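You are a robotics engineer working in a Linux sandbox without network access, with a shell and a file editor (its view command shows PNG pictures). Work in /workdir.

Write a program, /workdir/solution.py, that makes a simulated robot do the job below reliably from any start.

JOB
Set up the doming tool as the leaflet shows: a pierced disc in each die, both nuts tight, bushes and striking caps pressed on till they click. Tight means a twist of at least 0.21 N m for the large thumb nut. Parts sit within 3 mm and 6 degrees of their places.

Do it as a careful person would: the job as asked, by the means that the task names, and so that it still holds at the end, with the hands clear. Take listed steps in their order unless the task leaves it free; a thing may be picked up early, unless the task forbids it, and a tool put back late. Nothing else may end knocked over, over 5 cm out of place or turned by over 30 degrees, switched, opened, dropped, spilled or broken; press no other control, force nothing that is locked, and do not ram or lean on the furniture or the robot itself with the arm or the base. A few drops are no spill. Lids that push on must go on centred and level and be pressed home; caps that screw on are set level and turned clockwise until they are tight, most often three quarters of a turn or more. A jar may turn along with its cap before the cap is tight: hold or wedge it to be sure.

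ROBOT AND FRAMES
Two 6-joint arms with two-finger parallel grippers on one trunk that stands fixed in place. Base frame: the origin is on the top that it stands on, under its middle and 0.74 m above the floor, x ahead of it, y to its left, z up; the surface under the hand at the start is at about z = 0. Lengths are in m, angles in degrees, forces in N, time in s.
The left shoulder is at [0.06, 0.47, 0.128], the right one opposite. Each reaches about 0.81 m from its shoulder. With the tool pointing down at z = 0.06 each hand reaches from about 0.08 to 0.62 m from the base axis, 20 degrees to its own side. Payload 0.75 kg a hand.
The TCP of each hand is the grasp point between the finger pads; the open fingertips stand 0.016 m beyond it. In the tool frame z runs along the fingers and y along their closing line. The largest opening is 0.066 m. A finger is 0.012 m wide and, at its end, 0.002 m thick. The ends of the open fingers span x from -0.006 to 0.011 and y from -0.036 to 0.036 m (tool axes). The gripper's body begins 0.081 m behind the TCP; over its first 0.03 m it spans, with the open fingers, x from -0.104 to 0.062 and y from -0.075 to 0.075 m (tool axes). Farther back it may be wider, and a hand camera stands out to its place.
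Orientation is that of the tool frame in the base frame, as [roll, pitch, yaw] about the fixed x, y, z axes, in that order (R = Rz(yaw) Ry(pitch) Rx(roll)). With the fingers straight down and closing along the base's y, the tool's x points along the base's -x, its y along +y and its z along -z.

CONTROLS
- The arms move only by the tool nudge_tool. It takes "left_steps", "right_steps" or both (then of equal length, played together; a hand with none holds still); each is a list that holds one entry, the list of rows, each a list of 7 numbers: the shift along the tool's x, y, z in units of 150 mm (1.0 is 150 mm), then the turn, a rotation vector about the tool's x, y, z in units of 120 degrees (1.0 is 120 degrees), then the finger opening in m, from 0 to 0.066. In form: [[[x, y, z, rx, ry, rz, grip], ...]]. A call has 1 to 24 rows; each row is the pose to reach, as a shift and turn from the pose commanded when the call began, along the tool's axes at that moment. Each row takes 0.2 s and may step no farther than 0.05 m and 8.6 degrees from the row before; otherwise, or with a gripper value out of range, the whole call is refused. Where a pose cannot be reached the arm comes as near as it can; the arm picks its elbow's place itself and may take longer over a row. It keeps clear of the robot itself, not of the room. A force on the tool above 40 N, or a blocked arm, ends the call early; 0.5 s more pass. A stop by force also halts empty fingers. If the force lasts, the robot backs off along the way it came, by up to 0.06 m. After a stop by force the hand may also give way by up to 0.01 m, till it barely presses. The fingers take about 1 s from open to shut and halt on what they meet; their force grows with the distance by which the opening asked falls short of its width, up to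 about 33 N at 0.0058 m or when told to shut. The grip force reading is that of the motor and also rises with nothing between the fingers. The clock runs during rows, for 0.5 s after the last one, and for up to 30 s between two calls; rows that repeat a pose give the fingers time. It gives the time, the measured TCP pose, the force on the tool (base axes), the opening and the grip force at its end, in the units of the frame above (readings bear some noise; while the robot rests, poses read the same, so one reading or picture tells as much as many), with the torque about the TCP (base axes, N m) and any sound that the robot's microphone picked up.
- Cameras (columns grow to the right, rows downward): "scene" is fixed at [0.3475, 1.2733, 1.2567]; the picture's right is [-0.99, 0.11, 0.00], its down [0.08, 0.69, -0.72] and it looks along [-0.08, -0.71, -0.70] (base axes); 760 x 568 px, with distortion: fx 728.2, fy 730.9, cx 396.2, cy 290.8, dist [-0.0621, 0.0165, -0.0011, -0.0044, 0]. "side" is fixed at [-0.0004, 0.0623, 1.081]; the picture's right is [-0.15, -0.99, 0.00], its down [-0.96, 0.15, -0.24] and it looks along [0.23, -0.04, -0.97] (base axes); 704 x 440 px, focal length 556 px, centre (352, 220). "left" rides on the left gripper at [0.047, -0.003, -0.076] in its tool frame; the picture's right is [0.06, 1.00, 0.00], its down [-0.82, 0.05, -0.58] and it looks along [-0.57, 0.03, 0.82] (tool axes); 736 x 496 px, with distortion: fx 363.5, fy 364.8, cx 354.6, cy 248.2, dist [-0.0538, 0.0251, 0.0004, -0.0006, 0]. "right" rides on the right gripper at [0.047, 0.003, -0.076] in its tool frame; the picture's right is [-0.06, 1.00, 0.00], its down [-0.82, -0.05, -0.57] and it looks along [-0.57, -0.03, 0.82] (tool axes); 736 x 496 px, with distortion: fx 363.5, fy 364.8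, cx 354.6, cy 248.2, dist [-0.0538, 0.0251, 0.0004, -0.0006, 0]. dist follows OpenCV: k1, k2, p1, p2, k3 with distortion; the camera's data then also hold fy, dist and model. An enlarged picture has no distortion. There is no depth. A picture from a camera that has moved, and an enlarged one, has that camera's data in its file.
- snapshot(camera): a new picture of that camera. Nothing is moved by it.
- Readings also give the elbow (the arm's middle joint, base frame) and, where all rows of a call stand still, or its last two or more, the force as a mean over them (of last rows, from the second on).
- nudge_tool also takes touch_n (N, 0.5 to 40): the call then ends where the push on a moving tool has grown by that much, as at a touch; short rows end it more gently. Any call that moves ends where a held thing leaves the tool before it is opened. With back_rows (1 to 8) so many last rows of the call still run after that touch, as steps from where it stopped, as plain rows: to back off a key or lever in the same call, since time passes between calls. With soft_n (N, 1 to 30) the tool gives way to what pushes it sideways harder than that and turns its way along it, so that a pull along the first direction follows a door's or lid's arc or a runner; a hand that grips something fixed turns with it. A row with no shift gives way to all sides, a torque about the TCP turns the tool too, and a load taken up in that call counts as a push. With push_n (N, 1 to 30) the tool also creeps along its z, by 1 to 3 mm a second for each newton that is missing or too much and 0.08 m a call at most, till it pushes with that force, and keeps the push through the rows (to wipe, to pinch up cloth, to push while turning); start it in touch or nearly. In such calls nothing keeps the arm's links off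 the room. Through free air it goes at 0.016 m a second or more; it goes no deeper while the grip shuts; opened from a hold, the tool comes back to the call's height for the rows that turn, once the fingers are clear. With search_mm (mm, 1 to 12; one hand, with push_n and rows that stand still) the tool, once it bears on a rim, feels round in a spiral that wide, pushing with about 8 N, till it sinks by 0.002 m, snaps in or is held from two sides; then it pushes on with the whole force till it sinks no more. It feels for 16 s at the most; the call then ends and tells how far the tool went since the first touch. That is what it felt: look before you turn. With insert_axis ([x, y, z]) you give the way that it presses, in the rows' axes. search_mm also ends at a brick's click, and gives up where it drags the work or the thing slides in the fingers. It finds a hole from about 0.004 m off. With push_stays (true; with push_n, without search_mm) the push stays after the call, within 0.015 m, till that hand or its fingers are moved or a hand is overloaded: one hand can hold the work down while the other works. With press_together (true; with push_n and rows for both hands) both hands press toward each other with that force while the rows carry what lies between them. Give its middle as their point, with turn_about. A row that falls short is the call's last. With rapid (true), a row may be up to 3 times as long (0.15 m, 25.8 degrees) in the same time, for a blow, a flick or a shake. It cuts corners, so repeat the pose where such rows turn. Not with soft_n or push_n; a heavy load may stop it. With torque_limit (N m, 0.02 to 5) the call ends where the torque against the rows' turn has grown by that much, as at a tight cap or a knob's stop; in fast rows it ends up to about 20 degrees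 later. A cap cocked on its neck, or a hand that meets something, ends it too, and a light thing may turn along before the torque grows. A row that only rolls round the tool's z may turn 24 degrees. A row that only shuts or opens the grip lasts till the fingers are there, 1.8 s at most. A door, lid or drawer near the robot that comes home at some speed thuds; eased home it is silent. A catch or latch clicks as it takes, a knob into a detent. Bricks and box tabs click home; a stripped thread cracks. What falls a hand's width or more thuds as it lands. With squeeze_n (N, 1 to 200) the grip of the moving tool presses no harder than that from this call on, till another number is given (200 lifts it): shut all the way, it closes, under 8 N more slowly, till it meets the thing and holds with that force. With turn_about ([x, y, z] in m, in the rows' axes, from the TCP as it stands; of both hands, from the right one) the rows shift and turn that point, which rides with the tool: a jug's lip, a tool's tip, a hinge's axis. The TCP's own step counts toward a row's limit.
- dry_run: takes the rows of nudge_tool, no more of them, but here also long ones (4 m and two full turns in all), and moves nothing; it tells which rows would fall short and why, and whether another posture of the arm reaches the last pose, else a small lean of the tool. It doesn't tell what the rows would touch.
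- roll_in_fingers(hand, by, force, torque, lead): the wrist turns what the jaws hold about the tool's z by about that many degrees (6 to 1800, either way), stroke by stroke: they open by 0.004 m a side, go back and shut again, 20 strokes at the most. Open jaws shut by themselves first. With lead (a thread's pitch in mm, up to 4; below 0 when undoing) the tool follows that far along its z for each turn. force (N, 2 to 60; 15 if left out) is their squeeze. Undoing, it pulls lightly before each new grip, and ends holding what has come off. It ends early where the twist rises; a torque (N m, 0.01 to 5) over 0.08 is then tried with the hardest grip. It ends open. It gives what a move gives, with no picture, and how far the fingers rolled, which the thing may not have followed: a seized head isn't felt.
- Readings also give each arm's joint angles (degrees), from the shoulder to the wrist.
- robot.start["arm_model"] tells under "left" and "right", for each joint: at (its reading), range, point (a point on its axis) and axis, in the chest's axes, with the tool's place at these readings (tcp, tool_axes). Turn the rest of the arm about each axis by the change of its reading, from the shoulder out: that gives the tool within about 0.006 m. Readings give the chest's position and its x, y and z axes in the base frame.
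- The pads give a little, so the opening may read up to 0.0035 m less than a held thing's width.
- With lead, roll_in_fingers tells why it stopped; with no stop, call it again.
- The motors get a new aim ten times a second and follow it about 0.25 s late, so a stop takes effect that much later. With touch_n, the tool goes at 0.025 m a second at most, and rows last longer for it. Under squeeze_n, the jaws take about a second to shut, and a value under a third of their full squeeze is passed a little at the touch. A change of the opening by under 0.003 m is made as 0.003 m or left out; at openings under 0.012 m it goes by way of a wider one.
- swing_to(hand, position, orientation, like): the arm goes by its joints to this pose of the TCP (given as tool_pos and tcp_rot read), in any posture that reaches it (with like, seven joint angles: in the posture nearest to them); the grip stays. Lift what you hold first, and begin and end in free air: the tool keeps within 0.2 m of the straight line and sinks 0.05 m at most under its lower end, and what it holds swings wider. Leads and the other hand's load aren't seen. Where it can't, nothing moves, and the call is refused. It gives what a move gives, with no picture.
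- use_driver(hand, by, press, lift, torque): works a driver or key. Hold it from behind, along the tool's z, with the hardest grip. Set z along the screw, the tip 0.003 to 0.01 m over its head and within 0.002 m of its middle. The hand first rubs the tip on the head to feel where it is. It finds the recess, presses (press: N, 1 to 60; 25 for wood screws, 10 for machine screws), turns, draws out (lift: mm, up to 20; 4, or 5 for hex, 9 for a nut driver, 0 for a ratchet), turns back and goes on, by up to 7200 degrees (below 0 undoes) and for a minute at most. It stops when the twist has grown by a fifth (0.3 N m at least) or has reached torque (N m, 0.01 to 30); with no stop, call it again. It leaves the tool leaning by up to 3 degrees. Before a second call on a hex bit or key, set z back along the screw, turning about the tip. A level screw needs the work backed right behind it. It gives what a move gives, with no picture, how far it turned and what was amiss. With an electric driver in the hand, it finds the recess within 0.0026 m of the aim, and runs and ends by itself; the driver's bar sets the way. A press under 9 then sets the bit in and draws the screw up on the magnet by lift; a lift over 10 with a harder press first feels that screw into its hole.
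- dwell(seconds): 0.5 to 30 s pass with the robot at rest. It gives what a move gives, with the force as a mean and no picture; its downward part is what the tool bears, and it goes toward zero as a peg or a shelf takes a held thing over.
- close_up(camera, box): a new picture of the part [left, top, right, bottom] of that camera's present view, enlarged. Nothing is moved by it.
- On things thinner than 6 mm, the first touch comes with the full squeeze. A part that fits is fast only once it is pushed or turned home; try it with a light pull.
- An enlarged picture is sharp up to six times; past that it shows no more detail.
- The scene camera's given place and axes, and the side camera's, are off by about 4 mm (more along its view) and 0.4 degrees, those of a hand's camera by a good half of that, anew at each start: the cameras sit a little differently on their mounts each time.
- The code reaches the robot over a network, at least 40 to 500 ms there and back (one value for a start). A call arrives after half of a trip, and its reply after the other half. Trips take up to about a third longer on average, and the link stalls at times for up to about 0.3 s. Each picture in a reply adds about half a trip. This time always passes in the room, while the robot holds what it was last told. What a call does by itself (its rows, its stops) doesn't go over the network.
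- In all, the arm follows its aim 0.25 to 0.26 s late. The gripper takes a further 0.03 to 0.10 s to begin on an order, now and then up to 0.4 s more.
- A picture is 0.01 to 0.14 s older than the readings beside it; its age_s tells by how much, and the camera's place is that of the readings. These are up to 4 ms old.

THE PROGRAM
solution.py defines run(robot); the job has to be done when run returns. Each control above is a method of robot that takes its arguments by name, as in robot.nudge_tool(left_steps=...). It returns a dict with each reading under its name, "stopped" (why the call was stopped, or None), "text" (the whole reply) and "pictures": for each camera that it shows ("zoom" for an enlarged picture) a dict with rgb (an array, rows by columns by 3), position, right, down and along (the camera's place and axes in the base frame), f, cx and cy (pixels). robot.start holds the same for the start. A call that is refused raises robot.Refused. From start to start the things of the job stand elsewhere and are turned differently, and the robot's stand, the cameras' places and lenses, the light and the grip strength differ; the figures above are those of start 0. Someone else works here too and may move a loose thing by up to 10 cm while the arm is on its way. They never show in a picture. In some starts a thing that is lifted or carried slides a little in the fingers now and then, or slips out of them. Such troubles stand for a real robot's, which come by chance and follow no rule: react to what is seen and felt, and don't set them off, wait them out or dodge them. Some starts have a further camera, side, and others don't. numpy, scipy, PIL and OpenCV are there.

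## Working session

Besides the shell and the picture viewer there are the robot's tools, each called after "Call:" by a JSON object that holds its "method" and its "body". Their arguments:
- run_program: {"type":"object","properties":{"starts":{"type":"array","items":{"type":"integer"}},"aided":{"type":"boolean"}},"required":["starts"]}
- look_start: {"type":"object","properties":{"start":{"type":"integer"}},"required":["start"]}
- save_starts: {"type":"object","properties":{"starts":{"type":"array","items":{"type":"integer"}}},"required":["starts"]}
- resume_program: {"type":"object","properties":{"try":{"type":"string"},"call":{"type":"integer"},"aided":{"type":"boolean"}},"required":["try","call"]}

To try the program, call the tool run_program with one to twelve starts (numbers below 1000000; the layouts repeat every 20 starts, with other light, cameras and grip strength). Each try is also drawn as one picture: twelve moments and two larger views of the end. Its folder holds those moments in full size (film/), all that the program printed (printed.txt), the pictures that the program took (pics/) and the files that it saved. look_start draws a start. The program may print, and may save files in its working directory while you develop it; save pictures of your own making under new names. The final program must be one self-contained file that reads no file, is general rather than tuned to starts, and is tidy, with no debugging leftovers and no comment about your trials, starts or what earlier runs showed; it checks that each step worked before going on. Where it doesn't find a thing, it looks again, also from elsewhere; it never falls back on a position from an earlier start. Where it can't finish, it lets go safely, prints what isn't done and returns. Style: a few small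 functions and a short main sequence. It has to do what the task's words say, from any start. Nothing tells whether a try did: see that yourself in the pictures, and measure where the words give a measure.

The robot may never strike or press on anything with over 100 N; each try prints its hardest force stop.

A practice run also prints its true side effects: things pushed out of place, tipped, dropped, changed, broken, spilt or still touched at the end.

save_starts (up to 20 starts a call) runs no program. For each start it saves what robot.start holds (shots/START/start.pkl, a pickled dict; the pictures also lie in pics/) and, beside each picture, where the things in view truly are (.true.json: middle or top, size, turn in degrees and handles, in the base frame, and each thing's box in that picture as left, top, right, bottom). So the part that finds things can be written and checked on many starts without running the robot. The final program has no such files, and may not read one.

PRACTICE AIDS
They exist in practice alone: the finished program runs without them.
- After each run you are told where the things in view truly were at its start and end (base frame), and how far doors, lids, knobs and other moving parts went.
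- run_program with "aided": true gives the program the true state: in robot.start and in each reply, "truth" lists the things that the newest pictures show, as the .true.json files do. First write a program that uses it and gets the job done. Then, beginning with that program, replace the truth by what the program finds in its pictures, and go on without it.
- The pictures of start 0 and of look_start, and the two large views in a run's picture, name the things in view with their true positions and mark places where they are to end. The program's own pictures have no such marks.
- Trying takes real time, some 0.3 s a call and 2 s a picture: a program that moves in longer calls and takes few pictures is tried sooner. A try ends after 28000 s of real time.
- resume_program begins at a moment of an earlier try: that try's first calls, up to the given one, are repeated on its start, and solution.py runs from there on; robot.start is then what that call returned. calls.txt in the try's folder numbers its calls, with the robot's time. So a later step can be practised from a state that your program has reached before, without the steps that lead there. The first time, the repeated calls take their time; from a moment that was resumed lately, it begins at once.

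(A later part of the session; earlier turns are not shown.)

View /workdir/v/b.png

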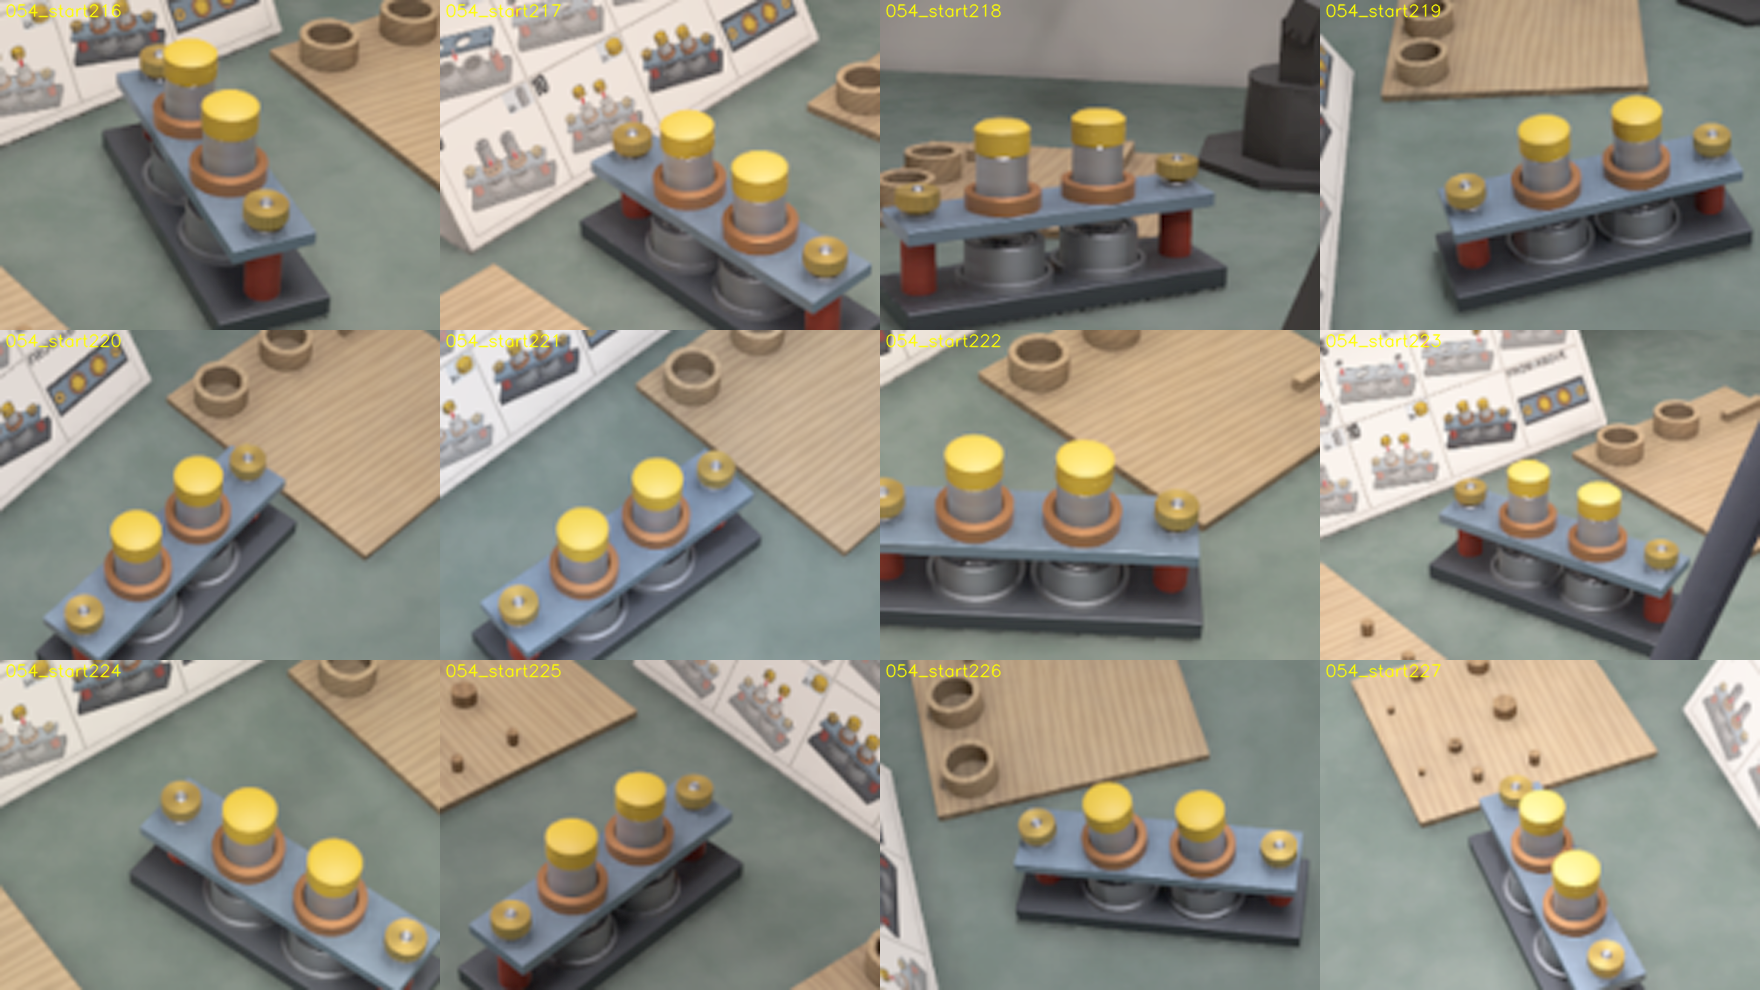

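View /workdir/runs/054_start225/film.png

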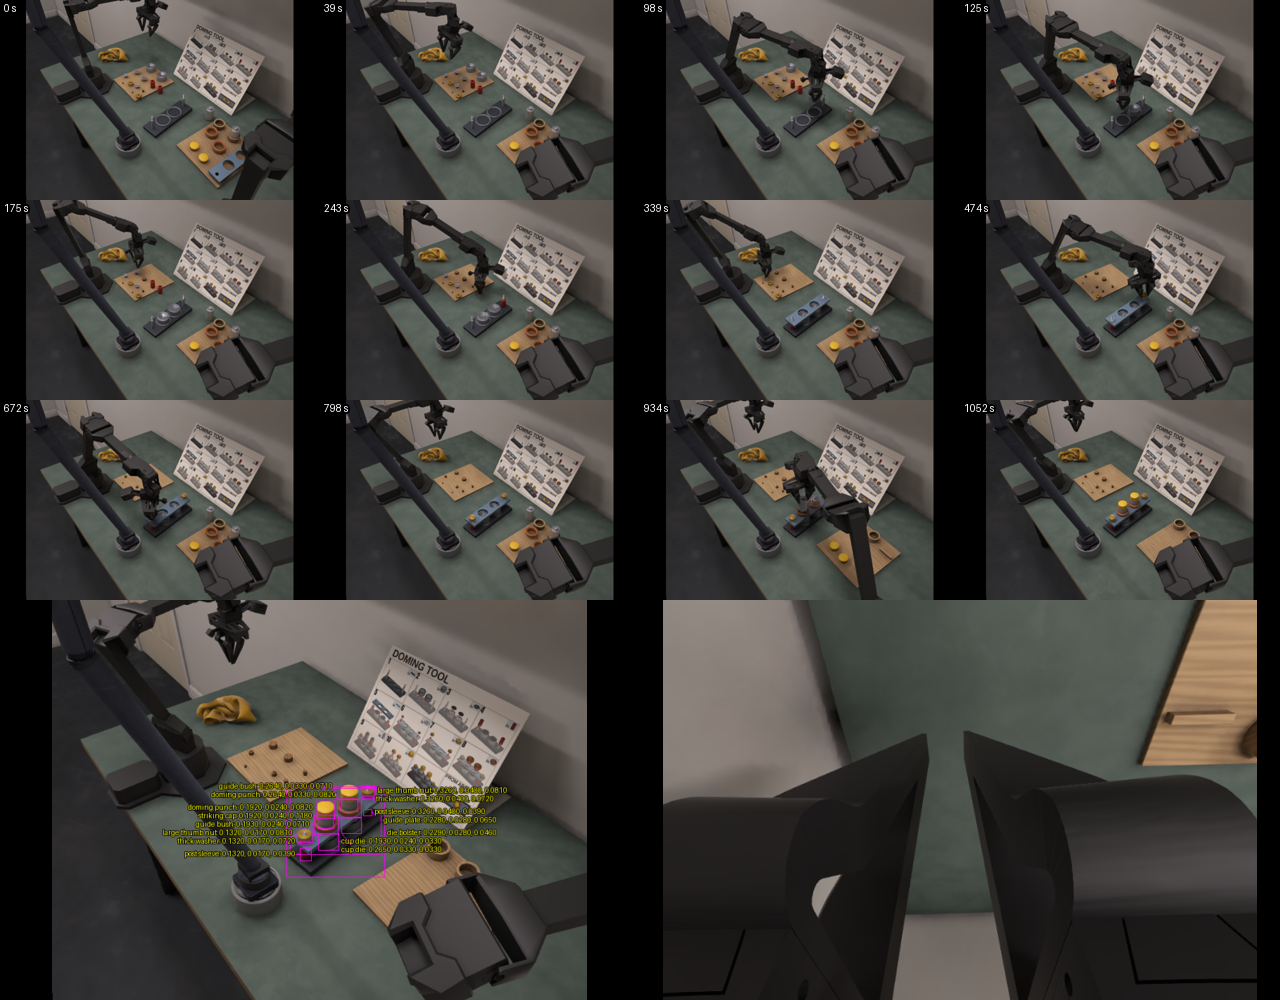

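```bash
cd /workdir; head -5 runs/054_start226/calls.txt | cut -c1-250; grep -n -i "stop\|force" runs/054_start226/calls.txt | cut -c1-260 | head -20; ls runs/054_start225/pics | grep png | awk -F_ '{printf "%s ",$0}' | cut -c1-2500; cat mp.py | head -30
```

```text
1 3.8 s nudge_tool
2 5.2 s nudge_tool
3 7.4 s nudge_tool
4 7.8 s snapshot
5 10.4 s nudge_tool
000_left.png 000_right.png 000_scene.png 000_side.png 005_right.png 008_right.png 011_right.png 013_right.png 016_right.png 018_right.png 021_right.png 027_left.png 031_left.png 034_left.png 036_left.png 039_left.png 041_left.png 044_left.png 048_left.png 059_left.png 061_left.png 071_left.png 074_left.png 084_left.png 086_left.png 100_left.png 103_left.png 113_left.png 115_left.png 122_left.png 126_left.png 135_left.png 137_left.png 144_left.png 147_left.png 156_left.png 158_left.png 176_left.png 179_left.png 187_left.png 189_left.png 203_left.png 209_right.png 218_right.png 220_right.png 229_right.png 235_left.png 243_left.png 246_left.png 256_left.png 259_left.png 268_left.png 270_left.png 279_left.png 281_left.png 288_left.png 290_left.png 301_left.png 304_left.png 312_left.png 314_left.png 326_left.png 329_left.png 341_left.png 353_left.png 365_left.png 378_left.png 392_left.png 402_left.png 411_left.png 424_left.png 437_left.png 440_left.png 449_left.png 451_left.png 462_left.png 465_left.png 478_left.png 488_left.png 500_left.png 513_left.png 525_left.png 536_left.png 550_left.png 560_left.png 572_left.png 579_right.png 589_right.png 591_right.png 599_right.png 602_right.png 615_right.png 623_right.png 625_right.png 633_right.png 636_right.png 650_right.png 658_right.png 660_right.png 674_right.png 677_right.png 684_right.png 686_right.png 700_right.png 703_right.png 706_right.png 709_right.png 717_right.png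 719_right.png 726_right.png 732_left.png 746_right.png 755_right.png 757_right.png 766_right.png 769_right.png 
import sys,glob,cv2,numpy as np,os
from rp import snaps
# mp.py run:call,call or run:lo-hi : montage of the program's raw pictures
w=int(([a[2:] for a in sys.argv if a.startswith('-w')] or [400])[0]); cols=int(([a[2:] for a in sys.argv if a.startswith('-c')] or [4])[0]); O=[]
for a in sys.argv[1:]:
    if ':' in a:
        run,ns=a.split(':'); S=snaps(run)
        for n in ns.split(','):
            lo,hi=map(int,(n.split('-')*2)[:2])
            for k in S:
                if lo<=k<=hi:
                    o=cv2.imread(S[k]); o=(255*(o/255.)**.75).astype(np.uint8)
                    if '-z' in sys.argv: o=o[:320,128:608]
                    o=cv2.resize(o,(w,w*2//3),interpolation=cv2.INTER_AREA); cv2.putText(o,str(k),(5,16),0,0.55,(0,255,255),1,cv2.LINE_AA); O.append(o)
while len(O)%cols: O.append(np.zeros_like(O[0]))
cv2.imwrite('/workdir/v/a.png',np.vstack([np.hstack(O[i:i+cols]) for i in range(0,len(O),cols)])); print(len(O))
```

```bash
cd /workdir; cat src/85_fasten.py; cat src/20_arm.py
```

```text
# ---------------------------------------------------------------- fastening

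STROKE = 140 * DEG
NUT_GRIP = np.array([0.3, 0, 20]) * MM
PRESS_TIPS = np.array([6, 0, 16.6]) * MM
PRESS_SPANS = {"bush": 0.044, "cap": 0.012}
DIE_TOP = 47.5


def hover_upright(bench, point, wrist, opening):
    """Bring the hand that best reaches this point over it, fingers straight down, with this wrist angle."""
    def over(arm):
        return pose(hand_axes(arm.inverse(pose(hand_axes(0), point))[0] - wrist), point)

    bench.use(max(bench.arms, key=lambda arm: min(arm.margin(over(arm)), 15 * DEG) + 3 * DEG * (arm is bench.arm)))
    bench.arm.grip = opening
    bench.travel(over(bench.arm))
    return bench.arm


def see_nut(bench, nut):
    """Find the nut anew. Sideways, the whole assembly tells its place best, unless the two plainly disagree."""
    pictures = [bench.arm.look()]
    bench.see_assembly(pictures, behind=[nut])
    shifts = box_of_shifts(6, 1, np.arange(-3, 2))
    seen = close_pose(pictures, "nut", [nut.frame], shifts, bench.things(nut), spread(1, 2, 0.5))
    note("check", bench.arm, nut, seen.frame, seen.score)
    if seen.score < 0.65:
        raise Setback("it isn't on its post")
    off = (seen.frame - nut.frame)[:3, 3]
    nut.frame = shifted(nut.frame, off * (Z if norm(off[:2]) < 2.5 * MM else 1))


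def screw_down(arm, nut, lean_on):
    """One clockwise stroke, if the fingers shut centred on the nut. Returns the twist that it then resists."""
    arm.settle(nut.frame[:3, 3], NUT_GRIP)
    arm.set_grip(0)
    if abs(apply(inv(arm.tool), nut.frame[:3, 3]) - NUT_GRIP)[0] > 1.8 * MM:
        return 0
    arm.bear_down(lean_on)
    arm.roll(STROKE - arm.aim[5], 12 * DEG, torque_limit=0.2)
    twists = [0]
    if arm.stopped:
        for _ in range(3):
            arm.roll(3 * DEG)
            twists.append(-arm.tool[:3, 2] @ arm.torque)
    else:
        arm.bear_down(-lean_on)
    note("stroke", arm, nut, None, twists)
    return np.mean(twists[-2:])


def tighten(bench, nut, home):
    """Turn the nut down its post, stroke by stroke, till it sits on the washer and resists a full twist."""
    arm, twist = hover_upright(bench, nut.frame[:3, 3] + 0.04 * Z, -STROKE, open_for("nut")), 0
    for _ in range(18):
        see_nut(bench, nut)
        gap = nut.frame[2, 3] - home[2, 3]
        if twist > 0.38 and gap < 2 * MM:
            return
        twist = screw_down(arm, nut, 3 * (gap > 5 * MM))
        arm.set_grip(open_for("nut"))
        arm.move(aligned_upright(arm.tool, nut.frame[:3, 3] + 0.032 * Z), step=0.012)
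        arm.roll(-STROKE - arm.aim[5])
    raise Setback("it doesn't get tight")


def aligned_upright(tool, point):
    return pose(hand_axes(np.arctan2(tool[1, 0], tool[0, 0]) + np.pi), point)


def touch(arm, place):
    """Set the fingertips down lightly on this place."""
    arm.move(shifted(arm.tool, place + 0.01 * Z - apply(arm.tool, PRESS_TIPS)), step=0.012)
    arm.settle(place + 0.004 * Z, PRESS_TIPS)
    arm.creep(place - 0.002 * Z, PRESS_TIPS, free=False)


def centre_disc(bench, x):
    """Slide a disc that lies on the die's rim into the recess, by closing the fingertips on it from two sides."""
    for wrist in 0, 90 * DEG:
        arm = hover_upright(bench, bench.place(x, DIE_TOP + 40)[:3, 3], wrist, 0.05)
        bench.see_assembly([arm.look()])
        touch(arm, bench.place(x, DIE_TOP)[:3, 3])
        arm.set_grip(0.041)
        arm.set_grip(0.05)
        arm.move(shifted(arm.tool, 0.04 * Z), step=0.015)


def press(bench, part, home):
    """Press the part home with the fingertips till it clicks, or till it is home under the hardest press."""
    top = (part.shape.height - 0.0005) * Z
    arm = hover_upright(bench, part.frame[:3, 3] + top + 0.04 * Z, 0, PRESS_SPANS[part.kind])
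    follow(bench, arm.look(), part)
    touch(arm, part.frame[:3, 3] + top)
    for _ in range(9):
        note("press", arm, None, part.frame[:3, 3] + top, PRESS_TIPS)
        if clicked(bench) or norm(arm.force) > 32:
            break
        arm.bear_down(4)
    gap = apply(arm.tool, PRESS_TIPS)[2] - home[2, 3] - top[2]
    pressed_hard = arm.force[2] > 28 and gap < 1.2 * MM
    arm.move(shifted(arm.tool, 0.04 * Z), step=0.015)
    if not clicked(bench) and not pressed_hard:
        raise Setback("it hasn't clicked")


def clicked(bench):
    return any(word in arm.heard for arm in bench.arms for word in ("snap", "click"))
# ---------------------------------------------------------------- arms

UPPER_ARM, FOREARM, HAND_LENGTH = np.array([0.05955, 0, 0.3]), 0.3, 0.2
JOINT_LOW = np.array([-170, -100, 27, -150, 15, -166]) * DEG
JOINT_HIGH = np.array([170, 66, 172, 150, 120, 166]) * DEG
STIFFNESS = np.array([43, 252, 249, 10.4, 37, 10.4])
SLACK = np.array([0.31, 0.12, 0.46, 0.13, 0.12, 0.3]) * DEG
STRETCHED = 55 * DEG
WIDE_OPEN = 0.066


class Setback(Exception):
    """A step went wrong in a way that calls for a new look and a new try."""


class Arm:
    """One arm. Poses are true ones: `offset` holds what the joints truly have beyond their readings."""

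    def __init__(self, robot, side):
        self.robot, self.side, self.sign = robot, side, 1 if side == "left" else -1
        self.shoulder = np.add(robot.start["arm_model"][side]["point"][1], robot.start["chest position"])
        self.offset = np.zeros(6)
        self.grip, self.load, self.heard = WIDE_OPEN, 0, ""
        self.take(robot.start)
        self.forget_aim()
        self.given_mount = inv(self.forward(self.joints)) @ camera_pose(robot.start["pictures"][side])
        self.mount = self.given_mount

    def frames(self, q):
        """Axis and place of each joint, and the tool's pose."""
        rotation, place, axes, places = LEVEL, self.shoulder, [], []
        links = ORIGIN, UPPER_ARM, FOREARM * X, ORIGIN, ORIGIN, HAND_LENGTH * X
        turns = turn(np.array([Z, Y, Y, X, Y, X]) * (q - [0, 0, np.pi / 2, 0, 0, 0])[:, None])
        for axis, step, link in zip((Z, Y, Y, X, Y, X), turns, links):
            axes.append(rotation @ axis)
            places.append(place)
            rotation = rotation @ step
            place = place + rotation @ link
        return np.array(axes), np.array(places), pose(rotation @ [Z, Y, -X], place)

    def forward(self, q):
        return self.frames(q)[2]

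    def inverse(self, tool):
        """Joint angles for a tool pose, elbow up; the arm is stretched out where it can't reach."""
        wrist = tool[:3, 3] - HAND_LENGTH * tool[:3, 2] - self.shoulder
        upper, span = norm(UPPER_ARM), norm(wrist)
        corner = np.arccos(np.clip((span ** 2 - upper ** 2 - FOREARM ** 2) / (2 * upper * FOREARM), -1, 1))
        rise = np.arcsin(wrist[2] / span) + np.arctan2(FOREARM * np.sin(corner), upper + FOREARM * np.cos(corner))
        bend, azimuth = np.arctan2(UPPER_ARM[0], UPPER_ARM[2]), np.arctan2(wrist[1], wrist[0])
        w = (turn(azimuth * Z) @ turn((corner - rise) * Y)).T @ tool[:3, :3] @ [-Z, Y, X]
        return np.array([azimuth, np.pi / 2 - rise - bend, corner + bend, np.arctan2(w[1, 0], -w[2, 0]),
                         np.arccos(np.clip(w[0, 0], -1, 1)), np.arctan2(w[0, 1], w[0, 2])])

    def margin(self, tool):
        """How far the joints are from the ends of their useful range at this pose."""
        q = self.inverse(tool)
        return min((q - JOINT_LOW).min(), (JOINT_HIGH - q).min())

    def sag(self, q, push=ORIGIN):
        """How far the aim must lead the joints to bear the arm's weight and load, and to give this push."""
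        axes, places, tool = self.frames(q)
        torque, push = np.zeros(6), push + self.load * Z
        for joints, point, force in ((2, places[2], 5.2 * Z), (3, places[3], 4.0 * Z),
                                     (6, apply(tool, np.array([0, 0, -0.13])), 4.5 * Z), (6, tool[:3, 3], push)):
            torque[:joints] += (axes * np.cross(point - places, force)).sum(1)[:joints]
        return torque / STIFFNESS

    def take(self, reply):
        axes = Rotation.from_euler("xyz", reply[self.side + "_tcp_rot"], degrees=True).as_matrix()
        self.joints = self.inverse(pose(axes, reply[self.side + "_tool_pos"]))
        self.opening, self.stopped = reply[self.side + "_opening"], reply.get("stopped") or ""
        self.force, self.torque = np.array(reply[self.side + "_ft_force"]), np.array(reply[self.side + "_torque"])
        self.heard += str(reply.get("heard", ""))

    def forget_aim(self):
        """Guess the motors' aim anew, after the robot has moved it by itself."""
        self.aim = self.joints + self.sag(self.joints)

    @property
    def tool(self):
        return self.forward(self.joints + self.offset)

    def path(self, start, goal, step):
        """Joint readings along a straight line, with the wrist turning the way its joints allow."""
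        q0, q1 = self.inverse(start), self.inverse(goal)
        swing = max(abs(q1 - q0)[3:].max(), norm(turn_vector(goal[:3, :3] @ start[:3, :3].T)))
        count = int(max(norm(goal[:3, 3] - start[:3, 3]) / step, swing / (7 * DEG))) + 1
        return [self.inverse(pose(self.forward(q0 + t * (q1 - q0))[:3, :3], (1 - t) * start[:3, 3] + t * goal[:3, 3]))
                - self.offset for t in np.arange(1, count + 1) / count]

    def slack(self, q):
        """How far the aim must lead each joint to overcome its friction."""
        return SLACK + abs(self.sag(q)) * [0, 0.49, 0, 0, 0, 0]

    def move(self, *goals, step=0.04, push=ORIGIN, free=True):
        """Go through these poses, leading each joint by its sag and friction."""
        aims, before, last, start = [], self.joints, self.joints, self.tool
        lead = np.clip((self.aim - before - self.sag(before)) / self.slack(before), -1, 1)
        for goal in goals:
            for q in self.path(start, goal, step):
                moving = abs(q - last) > 0.04 * DEG
                lead, last = np.where(moving, np.sign(q - last), lead), np.where(moving, q, last)
                aims.append(q + self.sag(q, push) + lead * self.slack(q))
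            start = goal
        self.send(aims + aims[-1:])
        if free:
            resting, slack = self.joints + self.sag(self.joints), self.slack(self.joints)
            slid = lead * (self.joints - before) > 0.15 * DEG
            self.aim += 0.6 * slid * (resting + lead * slack - self.aim)
            self.aim = np.clip(self.aim, resting - slack, resting + slack)

    def creep(self, place, point=ORIGIN, free=True):
        """Lower a point that rides with the tool to a place. The wrist, which has least friction, steers sideways."""
        q = self.inverse(shifted(self.tool, min(0, (place - apply(self.tool, point))[2]) * Z))
        axes, places, tool = self.frames(q)
        levers = np.cross(axes, apply(tool, point) - places)[3:5, :2]
        q[3:5] += np.linalg.solve(levers @ levers.T + 1e-4 * np.eye(2), levers @ (place - apply(tool, point))[:2])
        self.move(self.forward(q), step=0.004, free=free)

    def settle(self, place, point=ORIGIN, tolerance=0.7 * MM):
        """Creep till the point is that near to the place or the hand bears on something; halfway at first."""
        for _ in range(5):
            error = apply(self.tool, point) - place
            if max(norm(error[:2]), error[2]) < tolerance or self.force[2] > 15:
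                break
            self.creep(place + (error[2] > 5 * MM) * min(error[2] / 2, 4 * MM) * Z, point)

    def look(self):
        reply = self.robot.snapshot(camera=self.side)
        self.heard += str(reply.get("heard", ""))
        return Picture(self, reply["pictures"][self.side])

    def send(self, aims, patience=6, **options):
        """Play joint aims as rows of nudge_tool. Stretched out, the arm's own friction can stop it: then go on."""
        rows = [self.aim]
        for aim in aims:
            change = inv(self.forward(rows[-1])) @ self.forward(aim)
            count = int(max(norm(change[:3, 3]) / 0.047, norm(turn_vector(change[:3, :3])) / (8.2 * DEG))) + 1
            rows += list(np.linspace(rows[-1], aim, count + 1)[1:])
        batch, back, before = rows[1:25], inv(self.forward(self.aim)), self.tool
        steps = [back @ self.forward(aim) for aim in batch]
        steps = [np.r_[s[:3, 3] / 0.15, turn_vector(s[:3, :3]) / (120 * DEG), self.grip].tolist() for s in steps]
        try:
            self.play(steps, batch[-1], **options)
            rest = rows[25:]
        except Setback:
            patience -= 1 if norm((self.tool - before)[:3, 3]) > 3 * MM else 3
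            if patience < 0 or "force" not in self.stopped or self.joints[2] > STRETCHED:
                raise
            rest = rows[norm(np.array(batch) - self.aim, axis=1).argmin() + 1:]
        if rest:
            self.send(rest, patience, **options)

    def play(self, steps, aim, **options):
        try:
            self.take(self.robot.nudge_tool(**{self.side + "_steps": [steps]}, **options))
        except self.robot.Refused as refusal:
            raise Setback(refusal) from refusal
        self.aim = aim.copy()
        if self.stopped:
            self.forget_aim()
            if "torque grew" not in self.stopped:
                raise Setback(self.stopped)

    def roll(self, angle, step=22 * DEG, **options):
        """Turn the last joint alone."""
        angles = np.linspace(0, angle, int(abs(angle) / step) + 2)[1:]
        steps = [[0, 0, 0, 0, 0, each / (120 * DEG), self.grip] for each in angles]
        self.play(steps, self.aim + angle * np.eye(6)[5], **options)

    def bear_down(self, force):
        """Press straight down by this much more."""
        change = self.sag(self.joints, -force * Z) - self.sag(self.joints)
        self.send([self.aim + share * change for share in (0.4, 0.7, 1, 1)])

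    def set_grip(self, opening, squeeze=200):
        self.grip = float(np.clip(opening, 0, WIDE_OPEN))
        self.send([self.aim], squeeze_n=squeeze)


def camera_pose(picture):
    axes = np.array([picture["right"], picture["down"], picture["along"]]).T
    return pose(turn(turn_vector(axes)), picture["position"])
```

```bash
cd /workdir; python3 mp.py 054_start225:113-150 -c4 -w440; cp v/a.png v/c.png; cat runs/054_start226/printed.txt; awk '{d=$2-p; p=$2; if (NR>560) printf "%s:%s:%.1f ",$1,substr($4,1,4),d}' runs/054_start226/calls.txt | cut -c1-4000
```

```text
8
punch: stopped in row 5 (right hand): the held thing left the tool; the commanded pose is now the measured one
561:nudg:1.8 562:snap:0.4 563:nudg:2.3 564:nudg:1.3 565:nudg:1.3 566:nudg:1.9 567:nudg:2.0 568:nudg:3.1 569:nudg:1.6 570:snap:0.4 571:nudg:1.9 572:snap:0.5 573:nudg:1.8 574:nudg:1.4 575:nudg:1.5 576:nudg:1.5 577:nudg:1.6 578:nudg:1.4 579:nudg:1.2 580:nudg:2.0 581:snap:0.5 582:nudg:3.4 583:nudg:1.4 584:snap:0.4 585:nudg:1.7 586:nudg:1.5 587:nudg:1.3 588:nudg:1.3 589:nudg:1.3 590:nudg:1.7 591:nudg:1.8 592:nudg:1.7 593:nudg:1.8 594:nudg:2.0 595:nudg:3.9 596:nudg:1.7 597:snap:0.5 598:nudg:2.4 599:nudg:1.4 600:nudg:1.4 601:nudg:2.0 602:nudg:2.0 603:nudg:3.4 604:nudg:1.6 605:snap:0.4 606:nudg:1.9 607:snap:0.5 608:nudg:1.7 609:nudg:1.6 610:nudg:1.6 611:nudg:1.5 612:nudg:1.3 613:nudg:1.5 614:nudg:1.9 615:snap:0.4 616:nudg:2.9 617:nudg:1.3 618:snap:0.5 619:nudg:1.7 620:nudg:1.3 621:nudg:1.4 622:nudg:1.7 623:nudg:1.6 624:nudg:1.8 625:nudg:1.7 626:nudg:1.8 627:nudg:1.9 628:nudg:2.0 629:nudg:3.7 630:nudg:1.5 631:snap:0.4 632:nudg:2.4 633:nudg:1.4 634:nudg:1.3 635:nudg:1.3 636:nudg:1.5 637:nudg:2.3 638:nudg:1.3 639:nudg:1.3 640:nudg:1.7 641:nudg:3.6 642:nudg:1.2 643:snap:0.5 644:nudg:4.8 645:snap:0.4 646:nudg:3.5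 647:snap:0.4 648:nudg:4.3 649:snap:0.4 650:nudg:4.3 651:snap:0.4 652:nudg:3.3 653:snap:0.4 654:nudg:6.2 655:nudg:2.1 656:nudg:1.4 657:snap:0.4 658:nudg:5.6 659:nudg:1.3 660:snap:0.4 661:nudg:6.3 662:nudg:1.6 663:snap:0.4 664:nudg:2.5 665:nudg:1.3 666:nudg:1.4 667:nudg:1.6 668:nudg:1.9 669:nudg:3.2 670:nudg:1.4 671:snap:0.5 672:nudg:1.9 673:snap:0.4 674:nudg:1.8 675:nudg:1.3 676:nudg:1.5 677:nudg:1.3 678:nudg:2.0 679:nudg:1.9 680:nudg:1.3 681:nudg:1.3 682:nudg:2.0 683:snap:0.3 684:nudg:3.9 685:nudg:1.7 686:snap:0.4 687:nudg:2.3 688:nudg:1.3 689:nudg:1.4 690:nudg:1.5 691:nudg:1.9 692:nudg:3.6 693:nudg:1.7 694:snap:0.5 695:nudg:1.8 696:snap:0.5 697:nudg:1.6 698:nudg:1.4 699:nudg:1.3 700:nudg:1.5 701:nudg:1.6 702:nudg:1.9 703:nudg:2.0 704:nudg:1.3 705:nudg:1.3 706:nudg:1.4 707:nudg:1.9 708:snap:0.4 709:nudg:3.8 710:nudg:2.4 711:snap:0.5 712:nudg:2.3 713:nudg:1.4 714:nudg:1.3 715:nudg:1.6 716:nudg:1.9 717:nudg:3.9 718:nudg:1.3 719:snap:0.5 720:nudg:1.8 721:snap:0.5 722:nudg:1.8 723:nudg:1.4 724:nudg:1.4 725:nudg:1.5 726:nudg:1.4 727:nudg:1.2 728:nudg:2.0 729:snap:0.3 730:nudg:2.8 731:nudg:1.3 732:snap:0.4 733:nudg:1.8 734:nudg:1.4 735:nudg:1.3 736:nudg:1.4 737:nudg:1.5 738:nudg:1.6 739:nudg:1.7 740:nudg:1.7 741:nudg:3.5 742:nudg:2.4 743:snap:0.3 744:nudg:2.4 745:nudg:1.3 746:nudg:1.4 747:nudg:2.0 748:nudg:2.1 749:nudg:3.1 750:nudg:1.4 751:snap:0.4 752:nudg:1.9 753:snap:0.4 754:nudg:2.1 755:nudg:1.5 756:nudg:1.6 757:nudg:1.4 758:nudg:1.3 759:nudg:1.3 760:nudg:1.9 761:snap:0.4 762:nudg:2.9 763:nudg:1.4 764:snap:0.4 765:nudg:1.7 766:nudg:1.4 767:nudg:1.3 768:nudg:1.4 769:nudg:1.4 770:nudg:1.5 771:nudg:1.7 772:nudg:1.8 773:nudg:1.7 774:nudg:4.1 775:nudg:1.4 
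```

View /workdir/v/c.png

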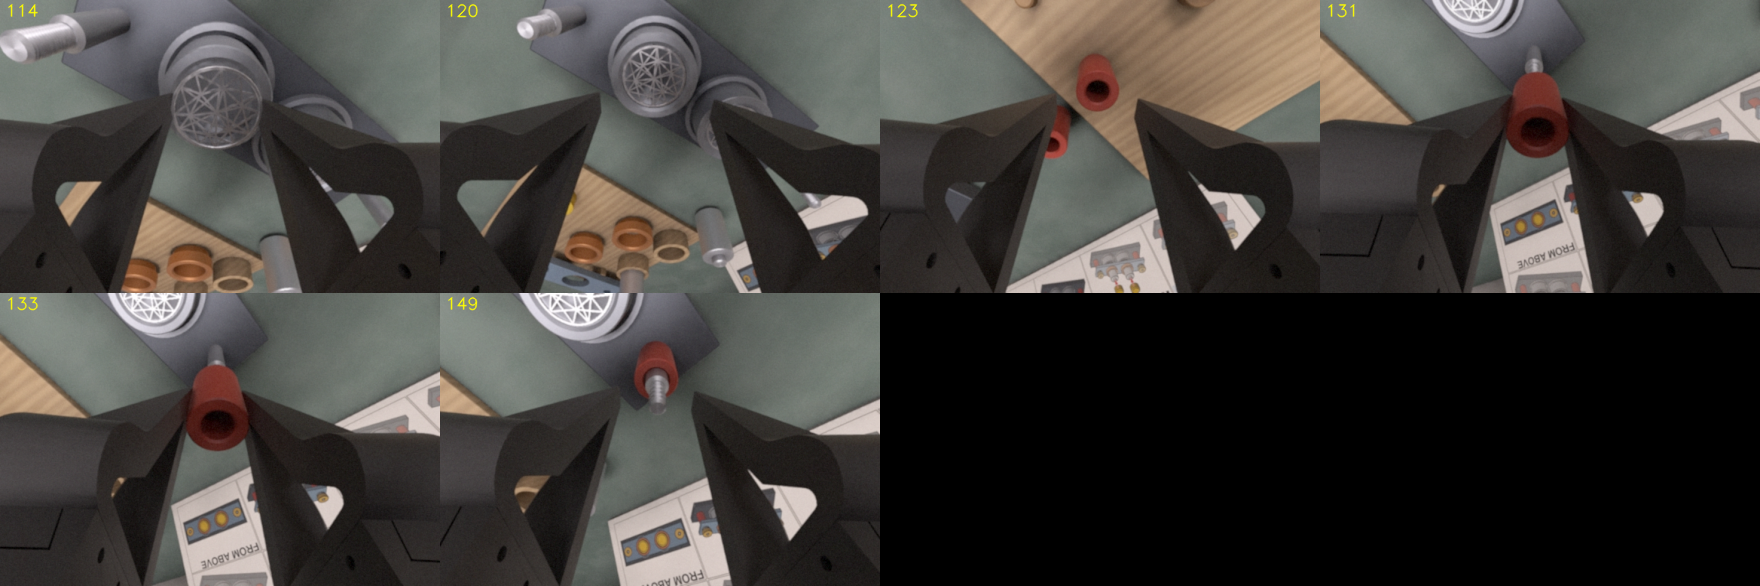

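View /workdir/runs/054_start226/film.png

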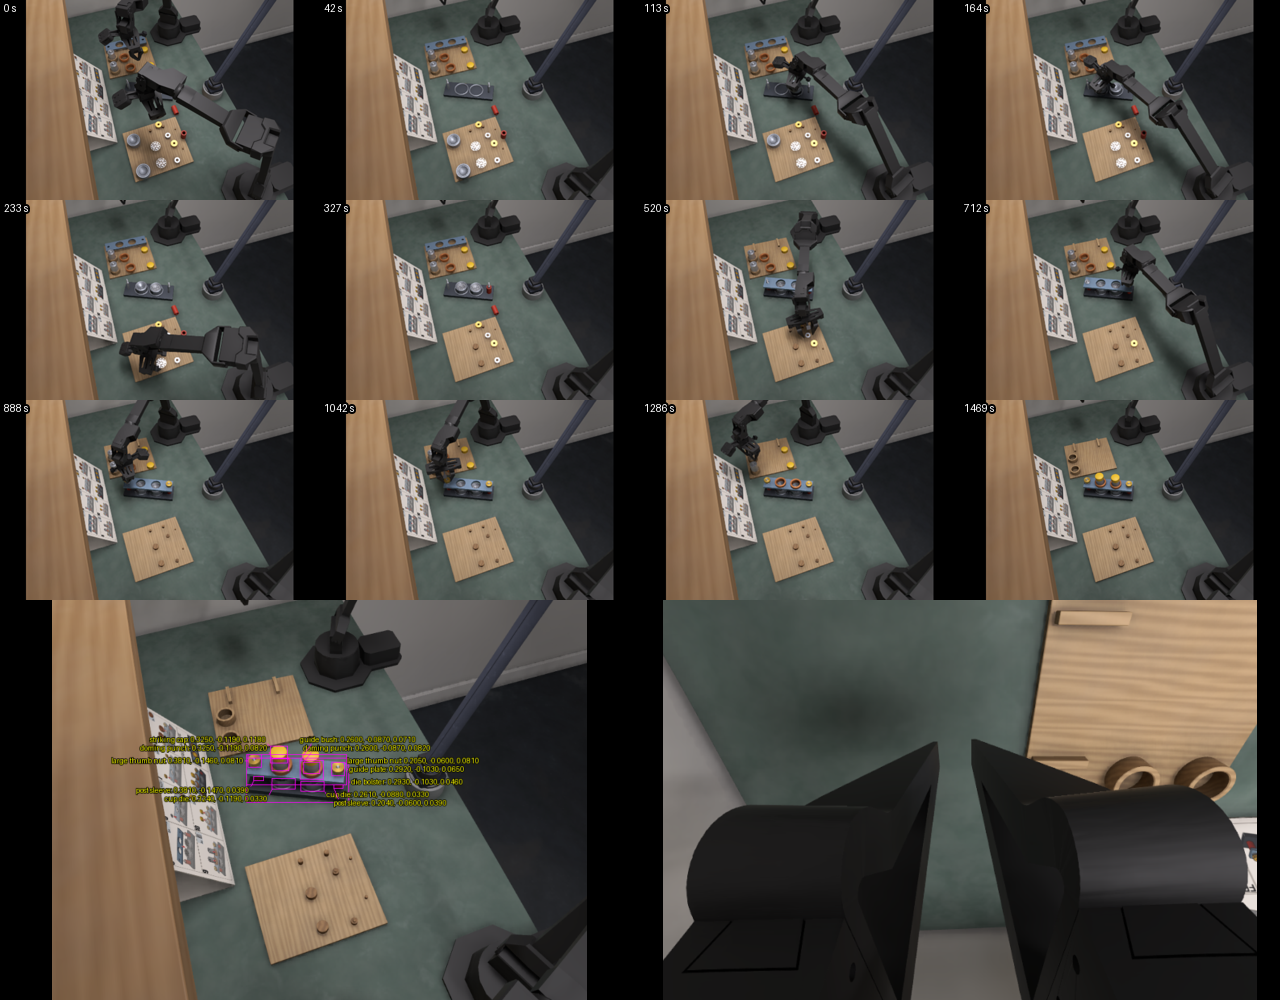

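```bash
cd /workdir; cmp solution.py runs/054_start226/solution.py && echo same; grep -n -i -E "note\(|open\(|pickle|truth|debug|trial|earlier|\bstarts\b|imwrite|TODO|print\(" solution.py; head -30 solution.py; grep -n "^ *#" solution.py | cut -c1-170
```

```text
same
1789:            print(f"{step.kind}: {setback}")
1814:        print(f"Stopped: {reason}. Not done:", ", ".join(step.kind for step, _ in to_do))
"""Sets up the doming tool as its leaflet shows.

The arms are calibrated on the parts boards and the bolster, as their hand cameras see them. Each part is found by its
colour and outline, gripped, lined up by sight, lowered into its seat and checked there. Nuts are turned till they
resist; bushes and caps are pressed till they click.
"""
from collections import namedtuple
from contextlib import suppress
from copy import copy
from functools import cached_property
from itertools import product

import cv2
import numpy as np
from numpy.linalg import inv, norm
from scipy.ndimage import gaussian_filter, maximum_filter
from scipy.spatial.transform import Rotation

MM = 0.001
DEG = np.pi / 180
X, Y, Z = np.eye(3)
ORIGIN = np.zeros(3)
LEVEL = np.eye(3)


# ---------------------------------------------------------------- geometry

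def unit(v):
    return v / np.maximum(norm(v, axis=-1, keepdims=True), 1e-12)

26:# ---------------------------------------------------------------- geometry
70:# ---------------------------------------------------------------- arms
256:# ---------------------------------------------------------------- shapes
456:# ---------------------------------------------------------------- pictures
635:# ---------------------------------------------------------------- calibration
637:# Ranges of log brightness, log(R/G) and log(B/G), each relative to the table's.
796:# ---------------------------------------------------------------- finding parts
1034:# ---------------------------------------------------------------- the bench
1036:# Places from which a hand looks at a strip of the table: x, y from the strip's middle, z, heading and pitch.
1045:# How far the end of a long part may drop, if it swings in the fingers.
1225:# ---------------------------------------------------------------- choosing grasps
1227:# Width, height of the grip above the part's foot, and how far the fingertips reach past it, in mm.
1234:# The cost of setting a part down to grip it anew, and that of a grip with the fingers grazing what is beside it.
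1236:# How far a part is rolled to free it, and how high over its axis the fingertip meets it, in radii.
1366:# ---------------------------------------------------------------- handling
1369:# For each try at a seat: how far aside to aim, in mm along and across the fingers' line, and the force to give up at.
1577:# ---------------------------------------------------------------- fastening
1685:# ---------------------------------------------------------------- the job
1687:# In the leaflet's order. In mm on the bolster: the seats' x; the height of the part's foot where it enters and where it
1688:# is let go; how much higher it may be let go; the height at which it then sits; how much farther fastening takes it.
```

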